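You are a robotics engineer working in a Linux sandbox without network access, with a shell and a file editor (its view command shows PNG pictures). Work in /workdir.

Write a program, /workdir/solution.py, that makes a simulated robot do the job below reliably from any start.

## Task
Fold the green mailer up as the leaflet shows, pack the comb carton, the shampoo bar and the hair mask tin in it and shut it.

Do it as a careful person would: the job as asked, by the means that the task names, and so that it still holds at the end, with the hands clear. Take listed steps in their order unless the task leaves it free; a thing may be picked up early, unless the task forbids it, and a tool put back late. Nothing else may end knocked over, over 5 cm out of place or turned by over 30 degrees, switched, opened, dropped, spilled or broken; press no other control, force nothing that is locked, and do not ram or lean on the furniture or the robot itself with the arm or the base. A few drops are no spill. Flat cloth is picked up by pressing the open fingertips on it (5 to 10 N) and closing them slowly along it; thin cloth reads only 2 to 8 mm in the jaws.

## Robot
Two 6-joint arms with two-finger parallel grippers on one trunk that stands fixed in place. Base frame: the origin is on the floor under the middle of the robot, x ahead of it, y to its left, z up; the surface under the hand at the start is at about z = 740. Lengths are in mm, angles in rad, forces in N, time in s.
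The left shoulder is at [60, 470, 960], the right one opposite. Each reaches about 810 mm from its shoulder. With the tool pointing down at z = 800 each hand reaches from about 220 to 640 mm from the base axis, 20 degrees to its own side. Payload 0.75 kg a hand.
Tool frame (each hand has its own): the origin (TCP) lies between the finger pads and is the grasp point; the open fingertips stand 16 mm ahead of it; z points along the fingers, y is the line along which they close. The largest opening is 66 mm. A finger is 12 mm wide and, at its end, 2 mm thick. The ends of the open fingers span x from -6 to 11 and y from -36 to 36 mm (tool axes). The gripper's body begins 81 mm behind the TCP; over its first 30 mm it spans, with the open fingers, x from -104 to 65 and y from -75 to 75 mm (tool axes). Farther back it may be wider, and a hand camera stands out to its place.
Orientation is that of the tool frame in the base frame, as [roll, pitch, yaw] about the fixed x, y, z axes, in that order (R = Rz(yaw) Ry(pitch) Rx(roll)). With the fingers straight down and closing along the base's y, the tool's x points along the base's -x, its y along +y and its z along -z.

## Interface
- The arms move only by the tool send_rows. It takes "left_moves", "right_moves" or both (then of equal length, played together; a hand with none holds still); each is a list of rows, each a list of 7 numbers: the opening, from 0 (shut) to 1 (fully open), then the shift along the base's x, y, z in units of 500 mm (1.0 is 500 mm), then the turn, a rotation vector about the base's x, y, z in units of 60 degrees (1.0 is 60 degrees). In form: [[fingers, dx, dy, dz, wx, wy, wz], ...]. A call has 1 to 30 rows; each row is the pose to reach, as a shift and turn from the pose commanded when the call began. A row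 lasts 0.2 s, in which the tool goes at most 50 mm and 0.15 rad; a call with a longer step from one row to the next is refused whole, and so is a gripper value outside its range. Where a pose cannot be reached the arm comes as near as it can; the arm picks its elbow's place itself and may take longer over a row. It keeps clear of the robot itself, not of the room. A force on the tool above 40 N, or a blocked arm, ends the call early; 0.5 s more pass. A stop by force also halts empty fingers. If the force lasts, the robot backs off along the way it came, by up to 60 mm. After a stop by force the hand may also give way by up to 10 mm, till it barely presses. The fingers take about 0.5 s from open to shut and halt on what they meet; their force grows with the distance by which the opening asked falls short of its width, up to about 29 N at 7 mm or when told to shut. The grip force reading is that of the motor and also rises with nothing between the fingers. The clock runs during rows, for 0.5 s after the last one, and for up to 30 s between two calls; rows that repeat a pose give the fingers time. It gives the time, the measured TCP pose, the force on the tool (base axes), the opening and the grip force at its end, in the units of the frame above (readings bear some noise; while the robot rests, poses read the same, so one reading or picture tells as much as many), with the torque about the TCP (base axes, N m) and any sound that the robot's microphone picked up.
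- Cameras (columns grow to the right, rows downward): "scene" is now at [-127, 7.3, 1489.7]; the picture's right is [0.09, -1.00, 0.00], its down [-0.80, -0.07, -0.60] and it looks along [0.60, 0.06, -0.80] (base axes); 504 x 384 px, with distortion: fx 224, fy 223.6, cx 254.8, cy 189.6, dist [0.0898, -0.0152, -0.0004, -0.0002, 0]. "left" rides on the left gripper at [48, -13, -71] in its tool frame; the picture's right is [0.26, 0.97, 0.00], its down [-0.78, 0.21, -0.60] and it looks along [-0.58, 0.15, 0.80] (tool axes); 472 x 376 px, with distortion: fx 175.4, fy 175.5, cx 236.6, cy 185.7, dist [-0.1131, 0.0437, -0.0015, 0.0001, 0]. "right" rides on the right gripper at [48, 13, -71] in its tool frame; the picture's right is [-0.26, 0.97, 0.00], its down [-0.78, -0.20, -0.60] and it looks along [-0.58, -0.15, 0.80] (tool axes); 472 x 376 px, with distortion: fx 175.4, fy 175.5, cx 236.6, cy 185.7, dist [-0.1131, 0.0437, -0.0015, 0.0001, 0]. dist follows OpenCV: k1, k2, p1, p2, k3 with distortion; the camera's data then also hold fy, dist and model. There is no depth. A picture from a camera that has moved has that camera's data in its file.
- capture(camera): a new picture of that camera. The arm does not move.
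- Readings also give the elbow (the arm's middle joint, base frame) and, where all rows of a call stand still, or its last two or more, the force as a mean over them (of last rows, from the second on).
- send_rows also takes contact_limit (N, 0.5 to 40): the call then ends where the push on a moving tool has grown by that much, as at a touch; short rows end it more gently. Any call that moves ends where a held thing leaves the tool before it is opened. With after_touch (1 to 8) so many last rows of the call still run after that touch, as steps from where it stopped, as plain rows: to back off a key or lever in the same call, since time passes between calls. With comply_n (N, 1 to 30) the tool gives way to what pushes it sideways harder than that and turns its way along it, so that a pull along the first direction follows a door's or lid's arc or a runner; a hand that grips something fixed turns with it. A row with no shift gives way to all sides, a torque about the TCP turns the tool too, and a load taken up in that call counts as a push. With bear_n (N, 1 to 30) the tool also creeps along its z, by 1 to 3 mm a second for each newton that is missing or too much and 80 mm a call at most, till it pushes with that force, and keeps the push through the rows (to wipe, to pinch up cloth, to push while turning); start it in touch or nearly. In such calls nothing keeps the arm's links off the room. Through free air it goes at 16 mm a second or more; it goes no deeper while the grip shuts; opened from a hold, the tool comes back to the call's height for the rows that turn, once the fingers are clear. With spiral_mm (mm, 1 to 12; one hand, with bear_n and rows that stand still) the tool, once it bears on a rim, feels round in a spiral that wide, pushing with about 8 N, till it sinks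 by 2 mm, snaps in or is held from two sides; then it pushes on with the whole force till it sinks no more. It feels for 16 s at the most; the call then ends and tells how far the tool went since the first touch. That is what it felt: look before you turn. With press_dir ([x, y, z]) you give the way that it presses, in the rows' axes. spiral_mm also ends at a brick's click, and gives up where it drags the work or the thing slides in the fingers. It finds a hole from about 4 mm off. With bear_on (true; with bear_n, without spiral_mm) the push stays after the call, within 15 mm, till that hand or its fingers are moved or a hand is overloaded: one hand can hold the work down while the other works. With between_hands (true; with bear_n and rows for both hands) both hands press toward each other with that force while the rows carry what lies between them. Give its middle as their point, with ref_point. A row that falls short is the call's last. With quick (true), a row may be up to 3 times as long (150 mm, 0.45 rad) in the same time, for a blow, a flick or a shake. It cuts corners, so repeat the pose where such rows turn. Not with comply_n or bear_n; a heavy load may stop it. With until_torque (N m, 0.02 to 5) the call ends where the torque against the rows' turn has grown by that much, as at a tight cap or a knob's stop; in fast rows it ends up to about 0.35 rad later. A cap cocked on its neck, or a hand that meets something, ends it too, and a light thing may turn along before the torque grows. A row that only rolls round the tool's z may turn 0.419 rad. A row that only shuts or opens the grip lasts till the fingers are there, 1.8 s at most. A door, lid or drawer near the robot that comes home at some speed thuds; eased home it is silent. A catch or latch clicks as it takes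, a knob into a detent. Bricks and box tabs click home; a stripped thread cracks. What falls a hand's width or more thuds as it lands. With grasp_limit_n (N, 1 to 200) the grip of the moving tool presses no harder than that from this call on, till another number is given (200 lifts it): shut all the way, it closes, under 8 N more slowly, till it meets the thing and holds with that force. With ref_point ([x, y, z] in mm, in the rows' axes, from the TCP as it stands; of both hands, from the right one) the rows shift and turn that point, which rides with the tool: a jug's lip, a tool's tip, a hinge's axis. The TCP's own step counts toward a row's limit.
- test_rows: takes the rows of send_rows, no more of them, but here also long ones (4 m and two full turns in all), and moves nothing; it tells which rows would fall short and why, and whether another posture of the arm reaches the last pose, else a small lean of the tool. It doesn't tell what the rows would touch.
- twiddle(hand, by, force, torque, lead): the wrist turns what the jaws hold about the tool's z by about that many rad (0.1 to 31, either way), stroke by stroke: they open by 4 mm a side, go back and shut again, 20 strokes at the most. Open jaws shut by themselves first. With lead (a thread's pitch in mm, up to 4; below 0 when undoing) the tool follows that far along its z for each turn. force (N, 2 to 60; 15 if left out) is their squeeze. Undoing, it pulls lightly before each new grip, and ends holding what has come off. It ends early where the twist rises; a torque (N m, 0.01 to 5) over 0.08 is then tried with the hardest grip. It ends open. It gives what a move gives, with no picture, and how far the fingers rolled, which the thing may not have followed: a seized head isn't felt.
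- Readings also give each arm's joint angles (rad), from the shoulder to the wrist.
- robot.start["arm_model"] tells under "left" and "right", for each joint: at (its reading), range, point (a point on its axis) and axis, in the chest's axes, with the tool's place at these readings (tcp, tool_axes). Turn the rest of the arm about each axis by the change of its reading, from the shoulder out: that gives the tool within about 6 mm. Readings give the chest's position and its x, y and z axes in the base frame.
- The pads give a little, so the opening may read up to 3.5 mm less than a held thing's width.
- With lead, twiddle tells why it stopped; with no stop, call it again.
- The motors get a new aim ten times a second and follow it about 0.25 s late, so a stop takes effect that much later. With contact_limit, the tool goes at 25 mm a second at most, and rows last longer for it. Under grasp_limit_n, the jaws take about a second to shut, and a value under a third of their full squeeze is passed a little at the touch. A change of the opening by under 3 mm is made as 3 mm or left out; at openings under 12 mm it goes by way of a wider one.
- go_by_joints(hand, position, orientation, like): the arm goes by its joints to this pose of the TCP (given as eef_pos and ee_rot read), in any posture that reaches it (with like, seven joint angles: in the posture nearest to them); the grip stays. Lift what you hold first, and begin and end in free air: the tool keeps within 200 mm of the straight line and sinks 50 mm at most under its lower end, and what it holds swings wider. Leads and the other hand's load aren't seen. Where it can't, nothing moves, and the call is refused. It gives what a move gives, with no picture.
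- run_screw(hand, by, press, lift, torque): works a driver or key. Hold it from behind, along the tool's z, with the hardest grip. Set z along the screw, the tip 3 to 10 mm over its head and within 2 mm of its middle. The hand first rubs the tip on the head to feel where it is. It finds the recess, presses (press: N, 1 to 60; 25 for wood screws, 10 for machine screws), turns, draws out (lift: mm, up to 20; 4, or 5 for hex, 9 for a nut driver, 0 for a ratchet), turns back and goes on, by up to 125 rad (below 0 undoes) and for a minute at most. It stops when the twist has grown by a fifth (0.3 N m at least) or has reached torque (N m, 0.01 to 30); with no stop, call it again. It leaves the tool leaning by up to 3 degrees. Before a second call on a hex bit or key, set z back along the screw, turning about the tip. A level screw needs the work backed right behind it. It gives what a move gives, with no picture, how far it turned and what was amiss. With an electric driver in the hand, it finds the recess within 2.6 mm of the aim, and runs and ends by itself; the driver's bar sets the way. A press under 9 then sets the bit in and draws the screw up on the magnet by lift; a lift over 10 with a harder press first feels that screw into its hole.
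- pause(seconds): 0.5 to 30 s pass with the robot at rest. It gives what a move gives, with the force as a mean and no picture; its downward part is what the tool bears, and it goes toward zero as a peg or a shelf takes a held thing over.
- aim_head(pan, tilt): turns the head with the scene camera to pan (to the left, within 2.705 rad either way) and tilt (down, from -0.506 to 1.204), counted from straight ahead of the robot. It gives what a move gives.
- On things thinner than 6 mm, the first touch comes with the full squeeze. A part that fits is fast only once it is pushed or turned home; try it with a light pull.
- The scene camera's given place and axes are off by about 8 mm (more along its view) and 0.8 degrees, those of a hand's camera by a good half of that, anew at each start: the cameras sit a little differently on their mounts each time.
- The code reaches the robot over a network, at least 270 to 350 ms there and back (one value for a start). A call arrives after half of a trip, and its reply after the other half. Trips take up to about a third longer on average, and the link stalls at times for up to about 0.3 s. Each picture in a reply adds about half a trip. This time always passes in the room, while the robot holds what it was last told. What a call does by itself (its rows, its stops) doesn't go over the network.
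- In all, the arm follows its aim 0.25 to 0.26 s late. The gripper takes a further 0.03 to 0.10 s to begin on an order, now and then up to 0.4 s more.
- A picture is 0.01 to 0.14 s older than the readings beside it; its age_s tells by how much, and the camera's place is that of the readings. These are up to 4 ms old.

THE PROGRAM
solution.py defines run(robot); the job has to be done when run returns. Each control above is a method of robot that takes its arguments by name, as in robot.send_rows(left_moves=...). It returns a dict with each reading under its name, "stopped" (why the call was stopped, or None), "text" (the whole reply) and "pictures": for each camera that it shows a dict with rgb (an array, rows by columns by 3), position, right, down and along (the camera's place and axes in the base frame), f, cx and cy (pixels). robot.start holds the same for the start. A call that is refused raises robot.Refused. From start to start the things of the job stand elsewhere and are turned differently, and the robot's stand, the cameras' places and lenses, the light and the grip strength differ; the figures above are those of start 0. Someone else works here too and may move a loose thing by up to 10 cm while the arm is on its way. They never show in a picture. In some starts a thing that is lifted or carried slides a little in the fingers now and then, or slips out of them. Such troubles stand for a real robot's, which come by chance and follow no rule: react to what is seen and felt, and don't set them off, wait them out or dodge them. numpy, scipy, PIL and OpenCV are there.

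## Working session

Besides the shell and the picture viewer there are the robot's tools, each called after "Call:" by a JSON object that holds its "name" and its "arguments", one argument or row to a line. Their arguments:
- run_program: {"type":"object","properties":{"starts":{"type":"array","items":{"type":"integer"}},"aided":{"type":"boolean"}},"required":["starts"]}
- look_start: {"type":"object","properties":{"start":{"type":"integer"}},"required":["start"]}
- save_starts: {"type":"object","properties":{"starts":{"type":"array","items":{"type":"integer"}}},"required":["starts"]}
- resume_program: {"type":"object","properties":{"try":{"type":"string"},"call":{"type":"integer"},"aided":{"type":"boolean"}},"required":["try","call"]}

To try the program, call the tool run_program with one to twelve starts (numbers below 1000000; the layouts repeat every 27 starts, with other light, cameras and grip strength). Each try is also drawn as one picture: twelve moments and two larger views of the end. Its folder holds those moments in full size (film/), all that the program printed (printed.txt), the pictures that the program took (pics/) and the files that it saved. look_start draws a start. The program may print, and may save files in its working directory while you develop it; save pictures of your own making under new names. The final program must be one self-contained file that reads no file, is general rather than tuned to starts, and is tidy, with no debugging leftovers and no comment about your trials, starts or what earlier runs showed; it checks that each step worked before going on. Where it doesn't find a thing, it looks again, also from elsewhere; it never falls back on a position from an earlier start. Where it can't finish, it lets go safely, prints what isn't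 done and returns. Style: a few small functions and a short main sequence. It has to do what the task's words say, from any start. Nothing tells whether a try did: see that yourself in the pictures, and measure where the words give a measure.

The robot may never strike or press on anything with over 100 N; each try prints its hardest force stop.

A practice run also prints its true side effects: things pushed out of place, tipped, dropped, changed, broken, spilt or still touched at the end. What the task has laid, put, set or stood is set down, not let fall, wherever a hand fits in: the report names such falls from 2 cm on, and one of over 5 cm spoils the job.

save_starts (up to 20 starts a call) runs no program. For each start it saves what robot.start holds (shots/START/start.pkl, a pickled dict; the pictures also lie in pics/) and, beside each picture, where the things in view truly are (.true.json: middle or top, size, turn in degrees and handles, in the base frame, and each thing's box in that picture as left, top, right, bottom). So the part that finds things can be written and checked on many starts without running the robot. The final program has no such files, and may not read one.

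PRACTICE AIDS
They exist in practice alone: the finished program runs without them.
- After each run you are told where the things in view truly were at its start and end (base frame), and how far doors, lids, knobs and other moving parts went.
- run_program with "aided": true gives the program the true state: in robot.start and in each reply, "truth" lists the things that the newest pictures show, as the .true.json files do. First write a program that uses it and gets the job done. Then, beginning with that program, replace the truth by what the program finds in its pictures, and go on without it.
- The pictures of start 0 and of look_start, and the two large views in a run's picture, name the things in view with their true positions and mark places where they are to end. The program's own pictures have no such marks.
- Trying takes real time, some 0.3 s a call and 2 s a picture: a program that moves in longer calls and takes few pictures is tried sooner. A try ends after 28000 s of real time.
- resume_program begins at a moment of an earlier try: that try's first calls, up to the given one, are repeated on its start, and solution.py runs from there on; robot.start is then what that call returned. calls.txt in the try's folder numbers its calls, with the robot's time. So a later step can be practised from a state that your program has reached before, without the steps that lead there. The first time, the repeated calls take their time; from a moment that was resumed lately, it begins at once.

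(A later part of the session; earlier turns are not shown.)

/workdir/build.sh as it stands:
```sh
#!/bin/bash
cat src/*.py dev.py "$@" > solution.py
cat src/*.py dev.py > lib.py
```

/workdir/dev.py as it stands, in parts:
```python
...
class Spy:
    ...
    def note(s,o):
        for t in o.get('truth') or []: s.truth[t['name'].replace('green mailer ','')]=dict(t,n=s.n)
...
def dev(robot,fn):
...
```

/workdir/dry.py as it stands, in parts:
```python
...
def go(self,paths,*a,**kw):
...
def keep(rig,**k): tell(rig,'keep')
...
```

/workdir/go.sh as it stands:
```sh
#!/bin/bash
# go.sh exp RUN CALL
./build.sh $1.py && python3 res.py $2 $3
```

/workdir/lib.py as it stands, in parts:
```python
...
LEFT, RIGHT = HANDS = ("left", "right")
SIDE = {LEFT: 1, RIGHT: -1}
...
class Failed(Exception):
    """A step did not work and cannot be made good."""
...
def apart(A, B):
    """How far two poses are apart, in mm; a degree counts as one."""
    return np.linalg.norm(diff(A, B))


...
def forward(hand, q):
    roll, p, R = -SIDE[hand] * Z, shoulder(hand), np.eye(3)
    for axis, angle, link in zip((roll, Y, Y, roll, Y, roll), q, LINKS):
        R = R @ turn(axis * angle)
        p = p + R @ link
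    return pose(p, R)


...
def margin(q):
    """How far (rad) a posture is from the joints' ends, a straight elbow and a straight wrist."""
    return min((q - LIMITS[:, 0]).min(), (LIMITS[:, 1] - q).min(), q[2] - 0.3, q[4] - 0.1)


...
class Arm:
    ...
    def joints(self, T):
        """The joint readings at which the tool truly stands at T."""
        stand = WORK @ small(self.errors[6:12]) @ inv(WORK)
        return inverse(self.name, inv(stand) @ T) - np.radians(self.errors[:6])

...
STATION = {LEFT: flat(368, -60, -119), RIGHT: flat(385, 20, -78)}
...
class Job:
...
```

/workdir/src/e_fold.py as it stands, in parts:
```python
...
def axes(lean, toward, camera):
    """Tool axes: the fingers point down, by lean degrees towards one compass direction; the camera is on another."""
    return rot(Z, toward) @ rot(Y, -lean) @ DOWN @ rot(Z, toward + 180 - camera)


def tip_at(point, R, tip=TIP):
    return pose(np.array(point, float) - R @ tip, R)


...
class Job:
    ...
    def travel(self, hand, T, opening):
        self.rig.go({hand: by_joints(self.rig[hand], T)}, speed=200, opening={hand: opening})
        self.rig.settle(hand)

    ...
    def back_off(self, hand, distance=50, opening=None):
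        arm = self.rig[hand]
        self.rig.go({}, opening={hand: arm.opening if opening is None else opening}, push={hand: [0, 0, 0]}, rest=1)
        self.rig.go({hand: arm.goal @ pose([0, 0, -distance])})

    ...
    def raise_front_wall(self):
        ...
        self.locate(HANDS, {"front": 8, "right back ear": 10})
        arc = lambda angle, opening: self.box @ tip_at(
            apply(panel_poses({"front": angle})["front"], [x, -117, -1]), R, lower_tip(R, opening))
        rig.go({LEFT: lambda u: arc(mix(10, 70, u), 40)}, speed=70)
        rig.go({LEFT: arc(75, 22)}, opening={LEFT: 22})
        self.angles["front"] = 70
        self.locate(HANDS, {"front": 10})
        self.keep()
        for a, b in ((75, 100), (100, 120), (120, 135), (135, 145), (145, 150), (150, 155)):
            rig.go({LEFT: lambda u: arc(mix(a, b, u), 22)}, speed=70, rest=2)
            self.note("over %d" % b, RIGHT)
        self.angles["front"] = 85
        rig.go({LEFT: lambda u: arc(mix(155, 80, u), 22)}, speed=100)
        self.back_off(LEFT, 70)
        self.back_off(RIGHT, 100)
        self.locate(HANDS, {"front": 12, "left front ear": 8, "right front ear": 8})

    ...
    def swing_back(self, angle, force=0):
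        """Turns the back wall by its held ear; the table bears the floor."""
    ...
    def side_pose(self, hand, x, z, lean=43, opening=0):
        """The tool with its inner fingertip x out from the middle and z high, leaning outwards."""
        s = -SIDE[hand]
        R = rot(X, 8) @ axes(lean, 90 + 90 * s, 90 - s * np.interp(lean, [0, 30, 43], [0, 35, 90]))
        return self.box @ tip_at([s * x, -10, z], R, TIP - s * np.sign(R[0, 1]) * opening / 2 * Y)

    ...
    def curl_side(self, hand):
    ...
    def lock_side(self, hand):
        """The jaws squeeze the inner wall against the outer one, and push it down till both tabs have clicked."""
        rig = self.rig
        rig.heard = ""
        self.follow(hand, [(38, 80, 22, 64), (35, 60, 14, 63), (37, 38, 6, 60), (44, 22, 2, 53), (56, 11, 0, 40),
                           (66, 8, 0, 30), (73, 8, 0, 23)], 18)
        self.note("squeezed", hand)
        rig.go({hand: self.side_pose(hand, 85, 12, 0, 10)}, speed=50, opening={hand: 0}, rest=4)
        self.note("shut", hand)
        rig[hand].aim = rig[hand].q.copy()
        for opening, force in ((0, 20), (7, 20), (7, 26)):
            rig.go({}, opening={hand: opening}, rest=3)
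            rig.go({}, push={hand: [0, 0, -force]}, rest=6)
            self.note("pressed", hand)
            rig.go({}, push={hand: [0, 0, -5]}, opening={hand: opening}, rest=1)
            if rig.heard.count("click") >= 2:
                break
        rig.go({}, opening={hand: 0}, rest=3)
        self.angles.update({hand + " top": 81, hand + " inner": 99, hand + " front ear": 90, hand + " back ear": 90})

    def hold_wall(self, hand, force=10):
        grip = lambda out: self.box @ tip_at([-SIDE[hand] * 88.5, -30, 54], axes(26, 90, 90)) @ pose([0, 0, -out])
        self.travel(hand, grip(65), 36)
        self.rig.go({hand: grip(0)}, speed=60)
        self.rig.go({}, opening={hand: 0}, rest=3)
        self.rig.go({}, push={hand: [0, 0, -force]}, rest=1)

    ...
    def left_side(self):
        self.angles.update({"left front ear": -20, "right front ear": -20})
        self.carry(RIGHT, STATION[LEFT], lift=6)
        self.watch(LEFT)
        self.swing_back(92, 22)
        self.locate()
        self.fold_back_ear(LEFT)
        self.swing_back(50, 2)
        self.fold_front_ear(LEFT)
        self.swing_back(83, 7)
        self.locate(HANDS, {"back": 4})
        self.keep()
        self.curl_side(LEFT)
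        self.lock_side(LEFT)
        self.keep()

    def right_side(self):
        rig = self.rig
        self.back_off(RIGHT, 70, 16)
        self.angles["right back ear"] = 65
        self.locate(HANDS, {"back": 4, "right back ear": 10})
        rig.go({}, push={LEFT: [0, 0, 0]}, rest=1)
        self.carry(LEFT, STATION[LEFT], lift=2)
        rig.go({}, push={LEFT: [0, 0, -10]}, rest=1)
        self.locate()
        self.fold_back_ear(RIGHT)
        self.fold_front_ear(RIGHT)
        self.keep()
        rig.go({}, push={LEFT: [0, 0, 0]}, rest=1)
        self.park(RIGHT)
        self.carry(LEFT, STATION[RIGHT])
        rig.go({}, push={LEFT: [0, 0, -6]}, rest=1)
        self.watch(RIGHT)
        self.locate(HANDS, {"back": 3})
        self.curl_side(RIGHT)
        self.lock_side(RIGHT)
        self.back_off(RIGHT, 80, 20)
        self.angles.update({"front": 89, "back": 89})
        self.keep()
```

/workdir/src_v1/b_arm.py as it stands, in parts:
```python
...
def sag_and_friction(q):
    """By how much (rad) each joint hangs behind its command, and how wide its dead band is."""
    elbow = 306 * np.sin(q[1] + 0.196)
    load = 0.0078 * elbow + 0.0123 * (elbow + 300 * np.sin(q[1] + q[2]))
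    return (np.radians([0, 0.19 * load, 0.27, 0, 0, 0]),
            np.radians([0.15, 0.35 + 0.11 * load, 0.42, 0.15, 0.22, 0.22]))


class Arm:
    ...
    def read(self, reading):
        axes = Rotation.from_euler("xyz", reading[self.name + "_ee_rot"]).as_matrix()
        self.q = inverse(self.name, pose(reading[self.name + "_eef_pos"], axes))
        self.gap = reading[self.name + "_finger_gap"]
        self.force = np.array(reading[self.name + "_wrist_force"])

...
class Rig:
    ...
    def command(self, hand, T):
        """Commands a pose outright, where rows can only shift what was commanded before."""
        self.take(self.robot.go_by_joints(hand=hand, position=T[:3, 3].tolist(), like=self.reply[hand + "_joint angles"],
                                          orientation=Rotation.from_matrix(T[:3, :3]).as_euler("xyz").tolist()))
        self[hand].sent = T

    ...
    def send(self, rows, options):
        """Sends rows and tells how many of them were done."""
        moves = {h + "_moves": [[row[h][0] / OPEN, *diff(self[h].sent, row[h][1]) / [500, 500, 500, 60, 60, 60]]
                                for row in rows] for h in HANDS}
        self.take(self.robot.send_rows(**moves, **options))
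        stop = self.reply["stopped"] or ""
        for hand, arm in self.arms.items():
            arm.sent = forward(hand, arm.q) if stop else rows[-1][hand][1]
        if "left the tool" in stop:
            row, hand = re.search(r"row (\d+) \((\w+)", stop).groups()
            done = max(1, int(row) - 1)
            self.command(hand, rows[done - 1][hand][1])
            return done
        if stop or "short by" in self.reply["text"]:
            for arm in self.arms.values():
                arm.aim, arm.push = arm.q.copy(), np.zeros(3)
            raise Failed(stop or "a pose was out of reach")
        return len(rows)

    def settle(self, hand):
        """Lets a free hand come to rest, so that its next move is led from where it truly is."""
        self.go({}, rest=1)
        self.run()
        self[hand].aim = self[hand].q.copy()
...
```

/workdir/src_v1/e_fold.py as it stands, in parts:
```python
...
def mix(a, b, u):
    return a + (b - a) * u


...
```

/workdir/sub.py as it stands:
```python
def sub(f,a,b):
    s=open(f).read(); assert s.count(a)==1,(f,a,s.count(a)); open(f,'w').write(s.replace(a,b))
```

```bash
cd /workdir; cat src/f_pack.py dev.py e40.py e41.py res.py dry.py
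```

```text
    # ------------------------------------------------------------- goods

    def find(self, name, hand):
        """Looks for a good with the head's camera, then with a hand's from two sides."""
        for camera, roll in (("scene", 0), ("scene", 90), (hand, 0), (hand, 90)):
            if camera == hand or roll:
                middle = self.goods.get(name, flat(430, 150, 0))[:3, 3]
                T = view_pose(self.rig[hand], middle, 330, 10, 0, roll * SIDE[hand])
                self.travel(hand, parked(hand) if T is None or camera != hand else T, OPEN)
            found = find_good(name, *self.shot(camera))
            if found is not None:
                self.goods[name] = found
                return
        raise Failed(f"the {name} was not found")

    def clearance(self, T, name):
        """How far the open hand at T stays from the other goods, the robot's stand and the table's far side."""
        points = apply(T, OUTSIDE)
        high = points[points[:, 2] > TABLE + 40]
        gaps = [high[high[:, 2] < 860, 0].min(initial=999) - 195, max(640, T[0, 3] + 90) - high[:, 0].max()]
        for other in self.goods.keys() - {name}:
            beside = abs(apply(inv(self.goods[other]), points)) - np.multiply(GOODS[other], [0.5, 0.5, 1])
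            gaps.append(np.linalg.norm(np.maximum(beside, 0), axis=1).min())
        return min(gaps)

    def plan(self, hand, name, goals, grips):
        """The best (pose of the good, grip, goal) for moving it in one go; or None."""
        arm = self.rig[hand]

        def cost(T):
            room = min(margin(arm.joints(raised(T, z))) for z in (0, HOVER))
            gap = self.clearance(T, name) if room > 0.05 else 0
            return np.inf if gap < 2 else -60 * min(room, 0.5) - 2 * min(gap, 14)

        turns = range(0, 360, 20 if name == TIN else 180)
        sources, plans = [slid(self.goods[name], 0, 0, yaw) for yaw in turns], []
        for lean, shift in grips:
            grip = tip_at([shift, 0, 10], axes(lean, 180, 0), TIP - 5 * Z)
            ends = [(cost(goal @ grip) + 0.05 * apart(pose(goals[0][:3, 3]), pose(goal[:3, 3])), goal) for goal in goals]
            for source in sources:
                price, roll = cost(source @ grip) + 0.3 * abs(lean) + 0.5 * shift, arm.joints(source @ grip)[5]
                plans += [(price + more + 2 * abs(arm.joints(goal @ grip)[5] - roll), source, grip, goal)
                          for more, goal in ends if price + more < np.inf]
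        for _, source, grip, goal in sorted(plans, key=lambda plan: plan[0]):
            way = level_way(arm, source, grip, goal)
            if min(margin(arm.joints(raised(way(u), CARRY))) for u in np.linspace(0, 1, 12)) > 0.05:
                return source, grip, goal
        return None

    def holds(self, hand, name):
        self.rig.run()
        return -7 < self.rig[hand].gap - GOODS[name][1] < 5

    def pick(self, hand, name, goals, grips):
        """Takes a good so that it can be set down at one of the goals. Gives the plan, or None if there is none."""
        rig = self.rig
        for _ in range(7):
            plan = self.plan(hand, name, goals, grips)
            if plan is None:
                return None
            source, grip, goal = plan
            self.travel(hand, raised(source @ grip, HOVER), OPEN)
            seen = find_good(name, *self.shot(hand), source[:2, 3], (140, 140), source[2, 3])
            self.seen(name, seen)
            if seen is None:
                self.find(name, hand)
                continue
            self.goods[name] = seen
            seen = pose(seen[:3, 3], source[:3, :3]) if name == TIN else min(
                (seen, slid(seen, 0, 0, 180)), key=lambda T: apart(T, source))
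            if apart(seen, source) > 8:
                continue
            rig.go({hand: raised(seen @ grip, 25)}, speed=70)
            rig.go({hand: seen @ grip}, speed=50, rest=1)
            rig.go({}, opening={hand: 0}, rest=7)
            rig.run(grasp_limit_n=8)
            rig.go({hand: raised(seen @ grip, CARRY)}, speed=70)
            self.note("lifted " + name)
            if self.holds(hand, name):
                return seen, grip, goal
            rig.go({}, opening={hand: OPEN}, rest=2)
        raise Failed(f"the {name} could not be picked up")

    def set_down(self, hand, name, goal, grip, spare):
        """Tells whether the good was still in the jaws when it got there."""
        self.rig.go({hand: goal @ grip}, speed=50, rest=2)
        held = self.holds(hand, name)
        self.note("down " + name)
        self.rig.go({}, opening={hand: min(OPEN, self.rig[hand].gap + spare)}, rest=3)
        self.goods[name] = goal
        return held

    def shift(self, hand, name, spots, leans=(0, 12, -12, 25, -25, 35, 45)):
        """Moves a good to one of some spots on the table. Tells whether this hand can."""
        rig = self.rig
        goals = [pose([*spot, TABLE + 2], rot(Z, yaw)) for spot in spots for yaw in range(0, 360, 20)]
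        grips = [(lean, shift) for lean in leans for shift in (0, 25)[:1 + (name == COMB)]]
        for _ in range(4):
            plan = self.pick(hand, name, goals, grips)
            if plan is None:
                return False
            source, grip, goal = plan
            way = level_way(rig[hand], source, grip, goal)
            rig.go({hand: lambda u: raised(way(u), CARRY)}, speed=150)
            done = self.holds(hand, name) and self.set_down(hand, name, goal, grip, 14)
            rig.go({hand: raised(goal @ grip, HOVER)})
            self.park(hand)
            if done:
                return True
            self.find(name, hand)
        raise Failed(f"the {name} keeps slipping from the fingers")

    def draw_near(self, name):
        """Drags a good that cannot be gripped towards the nearer shoulder, with the fingertips on its top."""
        rig, hand = self.rig, LEFT if self.goods[name][1, 3] > 0 else RIGHT

        def touch(good, nearer):
            top = apply(good, GOODS[name][2] * Z)
            away = (top - shoulder(hand)) * [1, 1, 0]
            lean = np.interp(np.linalg.norm(away) - nearer, [560, 700], [15, 44])
            return tip_at(top - nearer * unit(away), leaning(hand, top, lean))

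        self.travel(hand, raised(touch(self.goods[name], 30), HOVER), 16)
        seen = find_good(name, *self.shot(hand), self.goods[name][:2, 3], (20, 20))
        if seen is not None:
            far = np.clip(np.linalg.norm((seen[:3, 3] - shoulder(hand))[:2]) - 565, 40, 100)
            rig.go({hand: raised(touch(seen, 6), 20)})
            rig.go({hand: touch(seen, 6)}, speed=30)
            rig.go({}, push={hand: [0, 0, -5]}, rest=2)
            self.note("pressing", hand)
            rig.go({hand: lambda u: touch(seen, 6 + far * u)}, speed=40)
            self.note("dragged", hand)
            self.back_off(hand, HOVER)
        self.park(hand)
        self.find(name, hand)

    def clear_of_goods(self, spots, name, distance):
        return [spot for spot in spots if all(np.linalg.norm(self.goods[other][:2, 3] - spot) > distance
                                              for other in self.goods.keys() - {name})]

    def set_aside(self):
        """Moves the goods out of the way of the folding, to bare table on the right."""
        for name in GOODS:
            self.find(name, LEFT)
        picture, camera = self.shot("scene")
        wood, patch = colour_mask(picture, "wood"), grid(np.linspace(-70, 70, 8), np.linspace(-70, 70, 8), [TABLE])
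        bare = [spot for spot in STORE if sample(wood, project(picture, camera, patch + [*spot, 0])).mean() > 0.9]
        self.note("bare %d" % len(bare))
        for name in sorted(GOODS, key=lambda name: np.linalg.norm(self.goods[name][:2, 3] - HUB[0])):
            store = self.clear_of_goods(bare, name, 125)[:2]
            for _ in range(4):
                if self.shift(RIGHT, name, store, (0, 12, -12, 25, -25)):
                    break
                self.shift(LEFT, name, self.clear_of_goods(HUB, name, 110))
                if self.shift(RIGHT, name, store):
                    break
                self.draw_near(name)
            else:
                raise Failed(f"the {name} cannot be moved out of the way")

    def pack(self, name, height):
        """Sets a good in the middle of the box, on what lies there."""
        rig, arm = self.rig, self.rig[RIGHT]
        for _ in range(4):
            goals = ([self.box @ pose([0, -5, height + 3], rot(Z, yaw)) for yaw in (0, 180)] if name == COMB
                     else [self.box @ pose([0, -2, height + 1], rot(Z, 90))])
            plan = self.pick(RIGHT, name, goals, [(0 if name == COMB else -12, 0)])
            if plan is None:
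                raise Failed(f"the {name} is out of reach")
            source, grip, goal = plan
            goal = inv(self.box) @ goal
            at = lambda x, y, z: self.box @ pose([x, y, z], goal[:3, :3])
            way = level_way(arm, source, grip, at(245, -50, 0))
            rig.go({RIGHT: lambda u: raised(way(u), CARRY)}, speed=150)
            rig.go({RIGHT: at(235, -50, 88) @ grip})
            rig.settle(RIGHT)
            self.locate()
            done = self.holds(RIGHT, name)
            if done:
                rig.go({RIGHT: at(0, -28, 88) @ grip})
                self.note("over", RIGHT, LEFT)
                done = self.set_down(RIGHT, name, self.box @ goal, grip, 6)
                self.note("open", RIGHT, LEFT, "scene")
                rig.go({RIGHT: at(0, goal[1, 3], goal[2, 3] + 20) @ grip}, speed=50)
                rig.go({RIGHT: at(0, -28, 88) @ grip}, speed=70)
                rig.go({RIGHT: at(235, -50, 88) @ grip}, speed=150)
            if done:
                return
            self.park(RIGHT)
            self.find(name, RIGHT)
        raise Failed(f"the {name} keeps slipping from the fingers")

    def shut(self):
        rig = self.rig
        self.hold_wall(LEFT)
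        self.crease_tuck(RIGHT)
        self.park(RIGHT)
        self.fold_wing(RIGHT)
        self.back_off(LEFT, 80, 30)
        self.park(LEFT)
        self.park(RIGHT)
        self.hold_wall(RIGHT)
        self.fold_wing(LEFT)
        self.keep()
        self.back_off(RIGHT, 80, 30)
        self.park(RIGHT)
        self.travel(LEFT, self.box @ tip_at([-230, -40, 122], axes(85, 0, 0)), OPEN)
        self.locate(HANDS, {"tuck": 6, "lid": 4})
        self.shut_lid(RIGHT)

    def fill(self):
        self.park(RIGHT)
        self.rig.go({}, push={LEFT: [0, 0, 0]}, rest=1)
        self.carry(LEFT, STATION_LID)
        self.back_off(LEFT, 80, 20)
        self.park(LEFT)
        self.watch(LEFT)
        self.keep()
        height = CARD
        for name in GOODS:
            self.pack(name, height)
            height += GOODS[name][2]
        self.park(RIGHT)
        self.park(LEFT)
        self.keep()


HOVER, CARRY = 60, 32
HUB = [(340, 0), (370, -35), (310, -30), (310, 30), (390, 10)]
STORE = [(x, y) for y in (-640, -770, -705) for x in (350, 480)]
OUTSIDE = np.vstack([HULL] + [[2.5 + x * (5 + 0.28 * d), y * out, 16 - d] for d in (0, 10, 20, 35, 55)
                              for out in (33, 35 + 0.44 * d) for x in (-1, 0, 1) for y in (-1, 1)])


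def level_way(arm, start, grip, goal):
    """The tool's path that carries a thing straight and level, turning it the way that the joints allow."""
    a, b = arm.joints(start @ grip), arm.joints(goal @ grip)
    heading = lambda u: (true_tool(arm.name, mix(a, b, u), arm.errors) @ inv(grip))[:3, 0]
    return lambda u: pose(mix(start[:3, 3], goal[:3, 3], u), frame(Z, heading(u))) @ grip


# ---- development helpers
np.set_printoptions(precision=1,suppress=True,linewidth=200)
import pickle, base64, zlib, traceback, sys
class Spy:
    """Counts calls, logs replies and truth."""
    def __init__(s,robot,n=0):
        s.r=robot; s.start=robot.start; s.Refused=robot.Refused; s.n=n; s.log=[]; s.truth={}; s.note(robot.start); s.t=robot.start.get('t',0)
    def note(s,o):
        for t in o.get('truth') or []: s.truth[t['name'].replace('green mailer ','')]=dict(t,n=s.n)
    def __getattr__(s,name):
        f=getattr(s.r,name)
        def call(**k):
            o=f(**k); s.n+=1; s.note(o); s.t=o.get('t',s.t)
            s.log.append((s.n,name,k,o))
            if name=='send_rows':
                extra=[l for l in o['text'].split('\n') if not l.startswith(('t:','left_','right_','chest','head','left joints allow','right joints allow'))]
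                if extra: print('   [%d]'%s.n,extra)
            return o
        return call
SHORT={'front wall':'F','back wall':'B','left front ear':'lfe','right front ear':'rfe','left back ear':'lbe','right back ear':'rbe','left outer wall':'LO','left wall top':'LT','left inner wall':'LI','right outer wall':'RO','right wall top':'RT','right inner wall':'RI','lid':'lid','left lid wing':'lw','right lid wing':'rw','tuck flap':'tuck'}
OUT=[]
def say(*a):
    OUT.append(' '.join(str(x) for x in a)); print(*a)
def tell(rig,label='',cams=(),B=None):
    rig.run(); r=rig.robot; n0=r.n
    for c in cams: rig.look(c)
    T=r.truth; m=T.get('green mailer')
    s='[%d %.0fs] %s '%(r.n,r.t,label)
    if m: s+='box%s %d t%d%s | '%([int(v) for v in m['centre']],m['yaw'],m['tilt'],'' if m['n']>=n0 else '?')
    s+=' '.join('%s%d'%(v,T[k]['now']) for k,v in SHORT.items() if k in T and T[k]['n']>=n0 and abs(T[k]['now'])>=1)
    if B is not None and m:
        for g in GOODS:
            t=T.get(g)
            if t and t['n']>n0 and np.hypot(*np.subtract(t['centre'],m['centre'])[:2])<110: s+=' %s%s t%d'%(g[:4],apply(inv(flat(*m['centre'][:2],m['yaw'])),t['centre']).astype(int),t['tilt'])
    for h in HANDS:
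        a=rig[h]
        if a.tool[2,3]<950: s+=' | %s %s e%s F%s g%.0f'%(h[0],np.round(apply(inv(B) if B is not None else np.eye(4),apply(a.tool,TIPDEV))).astype(int),np.round((inv(B)[:3,:3] if B is not None else np.eye(3))@diff(a.goal,a.tool)[:3]).astype(int),np.round(a.force).astype(int),a.gap)
    say(s)
TIPDEV=np.array([2.5,0,16.])
STATES={}
def keep(rig,**k):
    rig.run(); r=rig.robot; rig.robot=None; rep=rig.reply; rig.reply=None
    STATES[r.n]=pickle.dumps(dict(rig=rig,**k)); rig.robot=r; rig.reply=rep; say('KEPT at call',r.n)
class _U(pickle.Unpickler):
    def find_class(s,m,n): return globals()[n] if n in ('Rig','Arm','Survey','Mailer','Job') else super().find_class(m,n)
def dev(robot,fn):
    import io
    sys.modules.setdefault(__name__,type(sys)(__name__)).__dict__.update({k:v for k,v in globals().items() if isinstance(v,type)})
    st=globals().get('RESUME')
    spy=Spy(robot,st[0] if st else 0)
    try:
        if st:
            k=_U(io.BytesIO(zlib.decompress(base64.b64decode(st[1])))).load(); k['rig'].robot=spy; k['rig'].reply=robot.start; fn(**k)
        else: fn(Rig(spy))
    except Exception: say('EXC',str(sys.exc_info()[1])[:90],[(f.name,f.lineno) for f in traceback.extract_tb(sys.exc_info()[2])[2:]])
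    pickle.dump(STATES,open('states.pkl','wb')); pickle.dump(spy.log,open('log.pkl','wb')); open('out.txt','w').write('\n'.join(OUT)+'\n')
    print('\n'*3000)

DRY=False
def _note(self,label,*cams):
    tell(self.rig,label,cams,self.box)
LONG={'front':'front wall','back':'back wall','tuck':'tuck flap','lid':'lid'}
for _s in ('left','right'): LONG.update({_s+' front ear':_s+' front ear',_s+' back ear':_s+' back ear',_s+' outer':_s+' outer wall',_s+' top':_s+' wall top',_s+' inner':_s+' inner wall',_s+' wing':_s+' lid wing'})
_real_locate=Job.locate
def _locate(self,cams=HANDS,doubts={},**k):
    if DRY: return True
    B0=self.box; n0=self.rig.robot.n; r=_real_locate(self,cams,doubts,**k); T=self.rig.robot.truth; m=T.get('green mailer')
    s='   [%d] moved %s sd%s fit%.2f'%(self.rig.robot.n,local(B0,self.box)[[0,1,5]],np.array([self.errors[k] for k in('x','y','yaw')]),self.share)
    if m and m['n']>n0 and hasattr(self,'gauge'): s+=' err%s'%local(self.gauge@flat(m['centre'][0],m['centre'][1],m['yaw']),self.box)[[0,1,5]]
    for n in doubts: t=T.get(LONG[n]); s+=' %s %.0f~%.0f(%s)'%(SHORT[LONG[n]],self.angles[n],self.errors[n],'%.0f'%t['now'] if t and t['n']>n0 else '?')
    say(s); return r
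def newjob(rig):
    j=Job(rig)
    rig.look('scene'); m=rig.robot.truth['green mailer']; j.gauge=j.box@inv(flat(m['centre'][0],m['centre'][1],m['yaw'])); say('gauge',local(flat(m['centre'][0],m['centre'][1],m['yaw']),j.box)[[0,1,5]],'t',rig.robot.t)
    return j
def _seen(self,name,G):
    if DRY: return
    t=self.rig.robot.truth.get(name); s='   [%d] %s '%(self.rig.robot.n,name)
    if G is None: s+='NOT SEEN'
    else:
        s+='moved %s'%diff(self.goods[name],G)[:2]
        if t and t['n']>=self.rig.robot.n: e=diff(self.gauge@flat(*t['centre'][:2],t['yaw']),G); s+=' err%s %.0f'%(e[:2],0 if name==TIN else (e[5]+90)%180-90)
    say(s)
Job.seen=_seen
Job.note=_note; Job.locate=_locate
Job.keep=lambda s:keep(s.rig,j=s)
def main(rig,j=None):
    j=j or newjob(rig)
    j.set_aside(); j.keep()
    j.raise_walls(); j.left_side(); j.right_side(); j.fill(); j.shut()
def run(robot): dev(robot,main)
def main(rig,j):
    j.raise_walls(); j.left_side(); j.right_side(); j.fill(); j.shut()
def run(robot): dev(robot,main)
# res.py RUN CALL : appends the kept state to solution.py
import sys,pickle,base64,zlib,glob
d=glob.glob('/workdir/runs/'+sys.argv[1]+'*')[0]
S=pickle.load(open(d+'/states.pkl','rb')); n=int(sys.argv[2])
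open('/workdir/solution.py','a').write('\nRESUME=(%d,%r)\n'%(n,base64.b64encode(zlib.compress(S[n]))))
print(d)
# dry.py exp.py [RUN CALL]: plays an experiment on an ideal robot and reports the least clearances
import sys,pickle,glob,io
src=''.join(open(f).read() for f in sorted(glob.glob('src/*.py'))+['dev.py',sys.argv[1]]); open('/tmp/dry_src.py','w').write(src); exec(compile(src,'/tmp/dry_src.py','exec'))
h=open('hand.py').read(); exec(h[h.index('def boxpts'):])
from scipy.spatial import cKDTree
DRY=True
import json
def ideal(n):
    d={}
    for f in glob.glob(f'shots/{n}/pics/*.true.json'):
        t=json.load(open(f)); d.update({x['name']:x for x in (t if isinstance(t,list) else t.get('things',t))})
    class R: start=pickle.load(open(f'shots/{n}/start.pkl','rb'))
    rig=Rig(R); j=Job.__new__(Job); j.rig=rig; j.angles={}; P=lambda t:flat(*t['centre'][:2],t['yaw'])
    for h in HANDS: rig[h].q=rig[h].aim=inverse(h,parked(h))
    j.box=P(d['green mailer']); j.goods={g:P(d[g]) for g in GOODS if g in d}; j.head_error=np.eye(4)
    return dict(rig=rig,j=j)
def _dn(s,n,f=Job.draw_near):
    f(s,n); G=s.goods[n]; a=(G[:3,3]-shoulder(LEFT))*[1,1,0]; s.goods[n]=pose(-unit(a)*np.clip(np.linalg.norm(a)-565,40,100))@G; print("DRAG",end=" ")
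Job.draw_near=_dn
Job.find=lambda s,n,h:None; Job.holds=lambda s,h,n:True; Job.shot=lambda s,c:(None,None)
find_good=lambda name,*a:JOB[0].goods[name]; colour_mask=lambda *a:np.ones((9,9)); project=lambda p,c,x:x[:,:2]*0+3
k={}
LOW={}; WORST=[9,'']; ROWS=[0]; ANG={}; 
def dry_run(self,**o):
    q,self.queue=self.queue,[]; ROWS[0]+=len(q)
    for row in q:
        P={}
        for h in HANDS:
            T=true_tool(h,row[h][0],self[h].errors); H=handpts(row[h][1]); p=P[h]=apply(T,np.vstack(list(H.values()))); m=(p[:,2]>780)&(p[:,2]<850)
            for n,v in ((h[0]+'.margin',_margin(row[h][0])*100),(h[0]+'.plat',p[m,0].min(initial=999)),(h[0]+'.far',-p[:,0].max()),(h[0]+'.low',apply(T,np.vstack([H[k] for k in('rail','mount','cam')]))[:,2].min()-740)): LOW[n]=min(LOW.get(n,1e9),v)
            if _margin(row[h][0])<min(.15,WORST[0]): WORST[:]=_margin(row[h][0]),h[0]+str(np.degrees(row[h][0]).astype(int))
        LOW['hh']=min(LOW.get('hh',1e9),cKDTree(P[LEFT]).query(P[RIGHT][::3])[0].min())
    for h in HANDS: self[h].q=self[h].aim.copy()
Rig.run=dry_run; Rig.look=lambda s,c:s.run()
_margin=margin
JOB=[k.get('j')]; _ji=Job.__init__
def ji(s,*a): _ji(s,*a); JOB[0]=s
Job.__init__=ji; _go=Rig.go; HIT={}
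def go(self,paths,*a,**kw):
    n0=len(self.queue); _go(self,paths,*a,**kw); j=JOB[0]
    if j is None: return
    for h in HANDS:
        if h not in paths: continue
        if not globals().get('NOHIT'):
          for c in [c for row in self.queue[n0:][::-2] for c in clear(inv(j.box)@true_tool(h,row[h][0],self[h].errors),self[h].opening,j.angles,lim=10) if not c.startswith('fing') or not any(w in c for w in('ear','outer','top','inner'))]:
            n,v=c.rsplit(' ',1); 
            if h in paths and len(paths)==1: HIT[h[0]+'.'+n]=min(HIT.get(h[0]+'.'+n,99),int(v))
Rig.go=go
def tell(rig,label='',cams=(),B=None):
    rig.run(); bad={k:int(v) for k,v in LOW.items() if v<{'margin':5,'plat':195,'far':-700,'low':20,'hh':30}[k.split('.')[-1]]}
    bad.update(HIT); HIT.clear()
    if bad: print('%5.0fs'%(ROWS[0]*.2),label,bad,WORST[1])
    WORST[:]=9,''
    LOW.clear()
def keep(rig,**k): tell(rig,'keep')
say=lambda *a: print(*a) if not str(a[0]).startswith('  ') else None
if sys.argv[2]=='L': KS=[(n,lambda n=n:ideal(n)) for n in map(int,sys.argv[3:] or range(27))]
else: KS=[(0,lambda:_U(io.BytesIO(pickle.load(open(glob.glob(f'runs/{sys.argv[2]}*')[0]+'/states.pkl','rb'))[int(sys.argv[3])])).load())]
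for n,f in KS:
    k=f(); JOB[0]=k['j']; ROWS[0]=0
    try: main(**k); tell(k['rig'],'end'); print(n,'rows time %.0f'%(ROWS[0]*.2))
    except Failed as e: print(n,'FAILED',e,traceback.extract_tb(e.__traceback__)[-2].name,traceback.extract_tb(e.__traceback__)[-2].lineno)
```

View /workdir/start0/pics/000_scene.png

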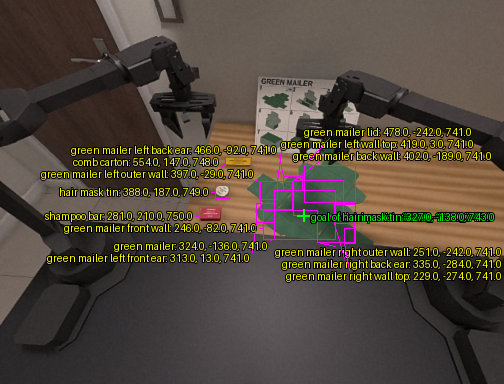

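```bash
cd /workdir; ls runs | tail -12; sed 's/ | /|/g; s/  */ /g; s/\[ /[/g' runs/059_start12/out.txt | sed -n 1,200p | cut -c1-230 | awk 'NR>=30 && NR<=85'
```

```text
056_start9
057_start10
057_start13
057_start17
057_start20
057_start21
057_start24
057_start4
057_start5
057_start7
058_start12
059_start12
 [166] moved [-1.2 1.2 0.7] sd[0.8 0.6 0.2] fit0.70 err[1.6 0.5 -0.2] lfe -18~1(-18) F 84~0(83)
[168 419s] pinched box[364, -57, 741] -119 t0|F83 B52 lfe-18 rfe-18 rbe89|l [-127 -78 50] e[0 -1 -1] F[1 -2 7] g2|r [89 33 26] e[0 -1 -1] F[9 9 -2] g2
[170 423s] ear 45 box[365, -57, 742] -119 t0|B52 lfe43 rfe-18 lbe91 rbe89|l [-119 -36 56] e[-1 1 0] F[-3 6 -1] g2|r [90 33 26] e[1 -1 -1] F[4 2 -3] g2
[172 427s] ear 100 box[365, -58, 742] -119 t0|F83 B52 lfe98 rfe-18 lbe91 rbe89|l [-85 -26 56] e[-2 0 0] F[3 -5 -1] g2|r [90 33 26] e[1 0 -1] F[2 3 -2] g2
[174 430s] ear 140 box[363, -58, 742] -119 t0|F83 B52 lfe139 rfe-18 lbe91 rbe90|l [-62 -41 55] e[-2 -1 0] F[0 1 -2] g2|r [90 33 26] e[1 -1 -1] F[2 1 -2] g2
[176 434s] ear 162 box[365, -58, 742] -119 t0|F79 B52 lfe153 rfe-18 lbe91 rbe90|l [-57 -51 54] e[-4 2 0] F[0 1 -1] g3|r [90 33 26] e[2 -1 -1] F[1 -1 -2] g2
[178 440s] done box[365, -58, 742] -119 t0|F82 B52 lfe86 rfe-18 lbe91 rbe89|l [-95 -29 102] e[-2 -3 0] F[-1 3 -8] g14|r [91 34 26] e[2 0 -1] F[2 0 -1] g2
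 [181] moved [0.8 1.6 -1.4] sd[0.7 0.6 0.2] fit0.56 err[1.1 0.2 0.4] B 84~2(85)
KEPT at call 181
[184 454s] under box[362, -61, 741] -119 t0|F82 B86 rfe-18 rbe91 LO9 LT7 LI6|l [-230 -10 28] e[-5 0 1] F[13 -4 -9] g0|r [91 23 7] e[4 -1 -2] F[-10 -15 11] g2
[186 459s] outer box[358, -61, 742] -117 t0|B86 lfe88 rfe-18 lbe91 rbe92 LO86 LT16 LI1 lw1|l [-97 -7 56] e[-3 3 1] F[-2 6 4] g0|r [92 24 7] e[4 -1 -2] F[-2 -5 3] g2
[189 465s] over box[357, -60, 741] -116 t0|B86 lfe90 rfe-18 lbe91 rbe93 LO90 LT69 LI12|l [-68 -21 68] e[-3 1 0] F[-10 16 4] g64|r [91 24 7] e[3 -1 -2] F[-1 -2 3] g2
[193 473s] squeezed box[360, -58, 742] -118 t0|F84 B85 lfe89 rfe-18 lbe89 rbe90 LO89 LT78 LI91|l [-83 -10 11] e[2 0 3] F[9 -13 -7] g23|r [90 23 7] e[2 -1 -2] F[0 0 -4] g2
[195 476s] shut box[359, -56, 743] -118 t0|F84 B85 lfe89 rfe-18 lbe89 rbe90 LO90 LT68 LI111|l [-90 -11 13] e[0 -1 1] F[4 -6 -2] g8|r [89 21 8] e[2 -3 -1] F[-1 1 -4] g2
[197 480s] pressed box[359, -56, 742] -117 t0|F84 B85 lfe89 rfe-18 lbe89 rbe90 LO89 LT71 LI108|l [-91 -13 12] e[-1 -1 -2] F[14 -19 20] g8|r [88 21 9] e[1 -3 -1] F[-1 2 -4] g2
[199 484s] pressed box[359, -54, 742] -117 t0|F84 B84 lfe89 rfe-18 lbe89 rbe90 LO89 LT77 LI102|l [-92 -15 3] e[-2 -4 -11] F[-3 4 18] g9|r [87 20 9] e[0 -4 0] F[1 3 -3] g2
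[201 488s] pressed box[359, -53, 742] -117 t0|F84 B83 lfe89 rfe-18 lbe89 rbe89 LO89 LT76 LI103|l [-93 -16 3] e[-3 -4 -10] F[5 -8 19] g9|r [86 20 9] e[-1 -4 0] F[-1 2 -4] g2
KEPT at call 202
 [205] moved [-1. -7.1 0.6] sd[0.4 1.1 0.3] fit0.70 err[2. 2.2 0. ] B 83~0(83) rbe 61~1(60)
 [208] moved [-1. -3.8 -0. ] sd[0.5 0.8 0.2] fit0.89 err[1.6 0.6 0.2]
[211 506s] ear 65 box[364, -54, 741] -119 t0|F84 lfe89 rfe-18 lbe89 rbe72 LO89 LT74 LI105|l [-91 -5 3] e[-3 -5 -10] F[4 -6 4] g8|r [109 29 48] e[-4 1 7] F[-5 -12 5] g0
[213 508s] ear 110 box[364, -54, 741] -119 t0|F84 B82 lfe89 rfe-18 lbe89 rbe109 LO89 LT74 LI105|l [-91 -5 3] e[-3 -5 -10] F[5 -5 3] g8|r [78 23 50] e[-3 1 7] F[-6 -14 3] g0
[215 512s] ear 165 box[364, -54, 741] -119 t0|F84 B82 lfe89 lbe89 rbe162 LO89 LT74 LI105|l [-91 -5 3] e[-3 -5 -10] F[2 -4 3] g8|r [46 45 50] e[-5 -1 7] F[-6 -12 3] g0
 [217] moved [-0.8 -0.5 -0.2] sd[1. 1.2 0.3] fit0.92 err[0.8 0.1 -0. ] B 84~0(83)
 [220] moved [0. -0.2 0.4] sd[0.3 0.9 0.2] fit0.90 err[0.8 -0.1 0.4] rfe -16~1(-18) F 84~1(84)
[222 526s] pinched box[364, -54, 741] -119 t0|F83 B82 lfe89 rfe-16 lbe89 rbe89 LO89 LT74 LI105|l [-90 -4 3] e[-3 -5 -10] F[2 0 2] g8|r [123 -74 58] e[-4 1 7] F[-4 -6 4] g2
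[224 530s] ear 45 box[365, -53, 742] -119 t0|F83 B82 lfe89 rfe45 lbe89 rbe89 LO89 LT75 LI105|l [-91 -3 3] e[-4 -4 -10] F[0 0 1] g8|r [113 -40 62] e[-4 -3 7] F[7 15 -6] g2
[226 534s] ear 100 box[366, -53, 742] -119 t0|F84 B82 lfe89 rfe101 lbe89 rbe89 LO89 LT75 LI105|l [-93 -3 3] e[-6 -4 -10] F[2 2 1] g8|r [81 -29 63] e[-2 -3 6] F[6 12 -4] g2
[228 537s] ear 140 box[368, -51, 742] -119 t0|F84 B82 lfe89 rfe141 lbe89 rbe89 LO89 LT75 LI105|l [-95 -1 3] e[-8 -3 -11] F[3 3 2] g8|r [58 -41 61] e[-2 -1 6] F[1 7 -4] g2
[230 540s] ear 162 box[368, -50, 742] -119 t0|F84 B82 lfe89 rfe156 lbe89 rbe89 LO89 LT75 LI105|l [-96 -1 3] e[-9 -2 -11] F[2 3 2] g8|r [53 -50 60] e[0 3 7] F[4 8 -2] g2
[232 546s] done box[365, -53, 741] -119 t0|F84 B82 lfe89 rfe88 lbe89 rbe89 LO89 LT74 LI105|l [-92 -3 3] e[-5 -4 -11] F[2 1 2] g8|r [89 -28 109] e[-4 -2 7] F[0 -3 -9] g14
KEPT at call 232
 [237] moved [0.4 -1.1 0. ] sd[0.3 1.3 0.3] fit0.83 err[1.4 -3.1 1.3] B 82~0(83)
[240 571s] under box[386, 26, 743] -78 t1|F84 B82 lfe89 lbe89 LO89 LT74 LI105 RO12 RT8 RI8|l [-94 0 5] e[-7 -2 -8] F[-9 15 3] g8|r [224 -5 35] e[-1 5 7] F[12 1 -9] g0
[242 577s] outer box[386, 26, 743] -78 t0|lfe89 rfe90 lbe89 rbe90 LO89 LT74 LI105 RO90 RT7 RI2|l [-94 0 5] e[-6 -2 -8] F[1 1 -2] g8|r [95 -5 60] e[1 4 5] F[-10 -13 5] g0
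[245 582s] over box[386, 26, 743] -78 t1|F84 lfe89 rfe105 lbe89 rbe101 LO89 LT74 LI106 RO91 RT59 RI13|l [-94 1 6] e[-6 -1 -8] F[-1 1 -2] g8|r [66 -16 77] e[2 6 9] F[-10 -17 6] g64
[247 588s] squeezed box[387, 26, 743] -78 t1|F84 lfe89 rfe89 lbe89 rbe90 LO89 LT74 LI106 RO89 RT80 RI86|l [-95 2 6] e[-7 0 -8] F[-1 4 -3] g8|r [81 -4 21] e[-4 6 13] F[12 14 -4] g21
[249 591s] shut box[387, 26, 743] -78 t1|F84 lfe89 rfe89 lbe89 rbe89 LO89 LT74 LI106 RO90 RT69 RI111|l [-94 1 6] e[-6 -2 -7] F[0 1 -1] g8|r [87 -5 21] e[-2 5 9] F[12 12 -2] g8
[251 594s] pressed box[386, 25, 743] -78 t1|F84 lfe89 rfe89 lbe89 rbe89 LO89 LT74 LI106 RO90 RT69 RI110|l [-93 0 6] e[-5 -2 -7] F[-1 1 -2] g8|r [89 -6 21] e[1 -1 0] F[8 10 18] g8
[253 599s] pressed box[385, 24, 743] -78 t1|F84 lfe89 rfe89 lbe89 rbe89 LO89 LT73 LI106 RO89 RT72 RI107|l [-92 0 7] e[-5 -2 -7] F[0 1 -2] g8|r [89 -9 16] e[2 -3 -5] F[7 7 13] g9
[255 604s] pressed box[384, 22, 744] -78 t1|F84 lfe89 rfe89 lbe89 rbe89 LO89 LT73 LI106 RO90 RT74 RI105|l [-90 -1 7] e[-3 -3 -6] F[-1 0 -2] g8|r [91 -15 3] e[3 -9 -18] F[8 9 10] g9
KEPT at call 256
KEPT at call 260
 [262] comb carton moved [-3.4 -4.4] err[5.6 -1.4] 0
[264 650s] lifted comb carton box[438, 112, 889] -50 t34|F83 B82 lfe89 rfe89 lbe89 LO89 LT70 LI109 RI107|l [-194 -22 129] e[-1 -1 0] F[0 0 0] g9|r [627 73 46] e[-2 2 7] F[-3 0 -9] g0
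 [266] comb carton moved [-19.7 9.1] err[5.9 3.6] 1
 [268] comb carton moved [-0.4 0.7] err[5.5 4.3] 1
[270 665s] lifted comb carton box[438, 112, 889] -50 t34|F83 B82 lfe89 rfe89 lbe89 LO89 LT70 LI109 RI107|l [-193 -22 129] e[-1 -1 0] F[1 0 0] g9|r [618 53 47] e[-1 2 8] F[-4 1 -8] g0
 [272] comb carton moved [-19.7 -1.8] err[5.8 -0.6] -0
 [274] comb carton moved [0.3 4.7] err[6.1 4.1] -0
[278 680s] lifted comb carton box[440, 111, 891] -50 t35|F83 B82 lfe89 rfe89 lbe89 LO89 LT70 LI109 RI107|l [-193 -21 131] e[0 0 2] F[3 -3 0] g9|r [616 32 40] e[-1 0 1] F[-3 2 -9] g0
 [280] comb carton moved [-4.7 -2.2] err[5.4 3.9] 0
[282 690s] lifted comb carton box[440, 111, 893] -50 t35|F83 B82 lfe89 rfe89 lbe89 LO89 LT70 LI109 RI107|l [-192 -20 132] e[0 1 3] F[3 -3 0] g9|r [621 25 39] e[2 -2 0] F[-4 1 -9] g41
 [285] moved [-16.7 -7.4 6.1] sd[3.4 4.3 1.1] fit0.03 err[53.4 -103.7 -33.7]
[288 699s] over box[441, 111, 895] -50 t35|F83 B82 lfe89 rfe89 lbe89 LO89 LT70 LI109 RI107|l [-175 6 134] e[1 1 5] F[2 -2 0] g9|r [2 -29 93] e[2 -1 0] F[-15 -23 -2] g41
[289 703s] down comb carton box[441, 110, 895] -50 t35|F83 B82 lfe89 rfe89 lbe89 LO89 LT70 LI109 RI107|l [-175 7 134] e[1 1 5] F[2 -3 0] g9|r [2 -7 11] e[2 -2 0] F[-17 -22 4] g41
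```

```bash
cd /workdir; cat sub.py; cat > /tmp/p1.py <<'EOF'
from sub import sub
sub('src/b_arm.py','''        stop = self.reply["stopped"] or ""
        for hand, arm in self.arms.items():
            arm.sent = forward(hand, arm.q) if stop else rows[-1][hand][1]
        if "left the tool" in stop:
            row, hand = re.search(r"row (\\d+) \\((\\w+)", stop).groups()
            done = max(1, int(row) - 1)
            self.command(hand, rows[done - 1][hand][1])
            return done
        if stop or "short by" in self.reply["text"]:
            for arm in self.arms.values():
                arm.aim, arm.push = arm.q.copy(), np.zeros(3)
            raise Failed(stop or "a pose was out of reach")
        return len(rows)
''','''        stop = self.reply["stopped"] or ""
        if not stop and "short by" not in self.reply["text"]:
            for hand, arm in self.arms.items():
                arm.sent = rows[-1][hand][1]
            return len(rows)
        lost = re.search(r"row (\\d+) \\((\\w+)", stop) if "left the tool" in stop else None
        upset = [h for h in HANDS if h in stop or any(apart(self[h].sent, row[h][1]) > 0.5 for row in rows)]
        if lost:
            done = max(1, int(lost[1]) - 1)
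            for hand in upset:
                self.command(hand, rows[done - 1][hand][1])
            return done
        for hand in upset:
            arm = self[hand]
            arm.aim, arm.push = arm.q.copy(), np.zeros(3)
            self.command(hand, forward(hand, arm.q - sag_and_friction(arm.q)[0]))
        raise Failed(stop or "a pose was out of reach")
''')
sub('src/e_fold.py','''        for a, b in ((75, 100), (100, 120), (120, 135), (135, 145), (145, 150), (150, 155)):
            rig.go({LEFT: lambda u: arc(mix(a, b, u), 22)}, speed=70, rest=2)
            self.note("over %d" % b, RIGHT)
''','''        rig.go({LEFT: lambda u: arc(mix(75, 135, u), 22)}, speed=70)
        rig.go({LEFT: lambda u: arc(mix(135, 153, u), 22)}, speed=30, rest=4)
        self.note("over", RIGHT)
''')
sub('src/e_fold.py','arc(mix(155, 80, u), 22)','arc(mix(153, 80, u), 22)')
s=open('src/e_fold.py').read()
a=s.index('        rig.go({hand: self.side_pose(hand, 85, 12, 0, 10)}, speed=50, opening={hand: 0}, rest=4)'); b=s.index('    def hold_wall')
s=s[:a]+'''        rig.go({hand: self.side_pose(hand, 85, 16, 0, 10)}, speed=50, opening={hand: 7}, rest=4)
        self.note("shut", hand)
        rig.go({}, push={hand: [0, 0, -12]}, rest=3)
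        self.note("pushed", hand)
        self.angles.update({hand + " top": 81, hand + " inner": 99, hand + " front ear": 90, hand + " back ear": 90})
        self.back_off(hand, 90, 30)
        self.keep()
        for y, force in ((-8, 20), (-8, 30), (-30, 30), (15, 30)):
            if rig.heard.count("click") >= 2:
                break
            on_top = lambda z: self.box @ tip_at([-SIDE[hand] * 86, y, z], axes(20, 90, 90 - 90 * SIDE[hand]))
            self.travel(hand, on_top(100), 0)
            self.note("above", hand)
            rig.go({hand: on_top(75)}, speed=40)
            rig.go({}, push={hand: [0, 0, -force]}, rest=4)
            self.note("pressed", hand)
            rig.go({hand: on_top(100)}, push={hand: [0, 0, 0]})
            self.note("off", hand)

    def hold_deep(self, hand):
        self.travel(hand, self.side_pose(hand, 88.5, 100, 0), 30)
        self.rig.go({hand: self.side_pose(hand, 88.5, 22, 0)}, speed=70)
        self.rig.go({}, opening={hand: 0}, rest=4)
        self.note("held", hand)

'''+s[b:]
s=s.replace('''        self.rig.go({}, opening={hand: arm.opening if opening is None else opening}, push={hand: [0, 0, 0]}, rest=1)
''','''        self.rig.go({}, push={hand: [0, 0, 0]})
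        if opening is not None:
            self.rig.go({}, opening={hand: opening}, rest=4)
''')
s=s.replace('''        self.lock_side(LEFT)
''','''        self.lock_side(LEFT)
        self.hold_deep(LEFT)
''').replace('''        self.back_off(RIGHT, 80, 20)
        self.angles.update({"front": 89''','''        self.angles.update({"front": 89''')
open('src/e_fold.py','w').write(s)
sub('src/f_pack.py','self.back_off(LEFT, 80, 20)','self.back_off(LEFT, 90, 30)')
sub('src/f_pack.py','''            rig.run(grasp_limit_n=8)
''','''            rig.run(grasp_limit_n=8)
''')
sub('src/f_pack.py','''        self.goods[name] = goal
        return held''','''        self.rig.run(grasp_limit_n=200)
        self.goods[name] = goal
        return held''')
EOF
python3 /tmp/p1.py; cat > e42.py <<'EOF'
def main(rig,j):
    j.swing_back(88,12)
    j.curl_side(LEFT); j.lock_side(LEFT); j.hold_deep(LEFT); j.keep()
    j.right_side()
def run(robot): dev(robot,main)
EOF
python3 dry.py e42.py 059 181; ./go.sh e42 059 181
```

```text
def sub(f,a,b):
    s=open(f).read(); assert s.count(a)==1,(f,a,s.count(a)); open(f,'w').write(s.replace(a,b))
    8s under {'l.low': 19, 'r.plat': 182, 'r.mount-front': 4, 'r.mount-right front ear': 3} 
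   12s outer {'r.plat': 186} 
   16s over {'r.plat': 186} 
   20s squeezed {'r.plat': 186} 
   21s shut {'r.plat': 186} 
   22s pushed {'r.plat': 186} 
   24s keep {'r.plat': 186} 
   35s above {'r.plat': 186, 'l.mount-tuck': 5} 
   37s pressed {'r.plat': 186} 
   37s off {'r.plat': 186} 
   38s above {'r.plat': 186} 
   40s pressed {'r.plat': 186} 
   40s off {'r.plat': 186} 
   41s above {'r.plat': 186} 
   42s pressed {'r.plat': 186} 
   43s off {'r.plat': 186} 
   44s above {'r.plat': 186} 
   45s pressed {'r.plat': 186} 
   46s off {'r.plat': 186} 
   59s held {'r.plat': 186, 'l.mount-tuck': 0} 
   67s ear 65 {'r.plat': 180} 
   71s ear 165 {'hh': 24} 
   78s pinched {'r.plat': 191, 'hh': 27} 
   81s ear 45 {'hh': 29} 
   85s ear 140 {'r.fing-front': 4} 
   87s ear 162 {'r.fing-front': 0} 
   92s done {'r.fing-front': 0} 
  110s under {'r.low': 19, 'l.fing-front': 2} 
  122s squeezed {'hh': 28} 
  137s above {'r.mount-tuck': 5} 
0 rows time 148
/workdir/runs/059_start12
```

```bash
cd /workdir; cat > t.py <<'EOF'
from lib import *
class A(Arm):
    def __init__(s,n): s.name=n; s.errors=np.zeros(18)
for hand in HANDS:
    a=A(hand); box=STATION[hand]; s=-SIDE[hand]
    j=Job.__new__(Job); j.box=box
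    print(hand,'side',np.degrees(a.joints(j.side_pose(hand,88,100,0))).astype(int))
    for lean,tow in ((20,90),(0,90),(10,90+90*s)):
      for cam in (0,180):
        T=box@tip_at([s*86,-8,75],axes(lean,tow,cam)); q=a.joints(T); print('  ',lean,tow,cam,np.degrees(q).astype(int),round(margin(q),2))
EOF
python3 t.py
```

```text
left side [  54   42   64   -3   65 -153]
   20 90 0 [ 55  38  79 -12  44 124] 0.55
   20 90 180 [ 56  38  78 -12  45 -54] 0.54
   0 90 0 [ 52  51  51   0  77 113] 0.32
   0 90 180 [ 52  52  49   0  77 -66] 0.31
   10 0 0 [ 48  48  58  10  70 106] 0.37
   10 0 180 [ 49  48  57   9  70 -72] 0.37
right side [  52   35   78   -5   60 -136]
   20 90 0 [ 56  33  88 -19  45 -33] 0.63
   20 90 180 [ 55  33  89 -19  44 146] 0.5
   0 90 0 [ 50  42  68   0  68 -51] 0.48
   0 90 180 [ 50  42  69   0  68 128] 0.49
   10 180 0 [ 47  38  77   9  58 -59] 0.55
   10 180 180 [ 46  38  78   9  58 120] 0.56
```

```bash
cd /workdir; sed -i 's/axes(20, 90, 90 - 90 \* SIDE\[hand\]))/axes(20, 90, 90 + 90 * SIDE[hand]))/' src/e_fold.py; python3 dry.py e42.py 059 181 | grep -v "^.*{'r.plat': 18.}"; ./go.sh e42 059 181
```

```text
    8s under {'l.low': 19, 'r.plat': 182, 'r.mount-front': 4, 'r.mount-right front ear': 3} 
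   56s ear 165 {'hh': 24} 
   64s pinched {'r.plat': 191, 'hh': 27} 
   67s ear 45 {'hh': 29} 
   71s ear 140 {'r.fing-front': 4} 
   73s ear 162 {'r.fing-front': 0} 
   77s done {'r.fing-front': 0} 
   96s under {'r.low': 19, 'l.fing-front': 2} 
  107s squeezed {'hh': 28} 
  117s pressed {'hh': 28} 
  120s pressed {'hh': 28} 
  126s pressed {'hh': 25} 
0 rows time 126
/workdir/runs/059_start12
```

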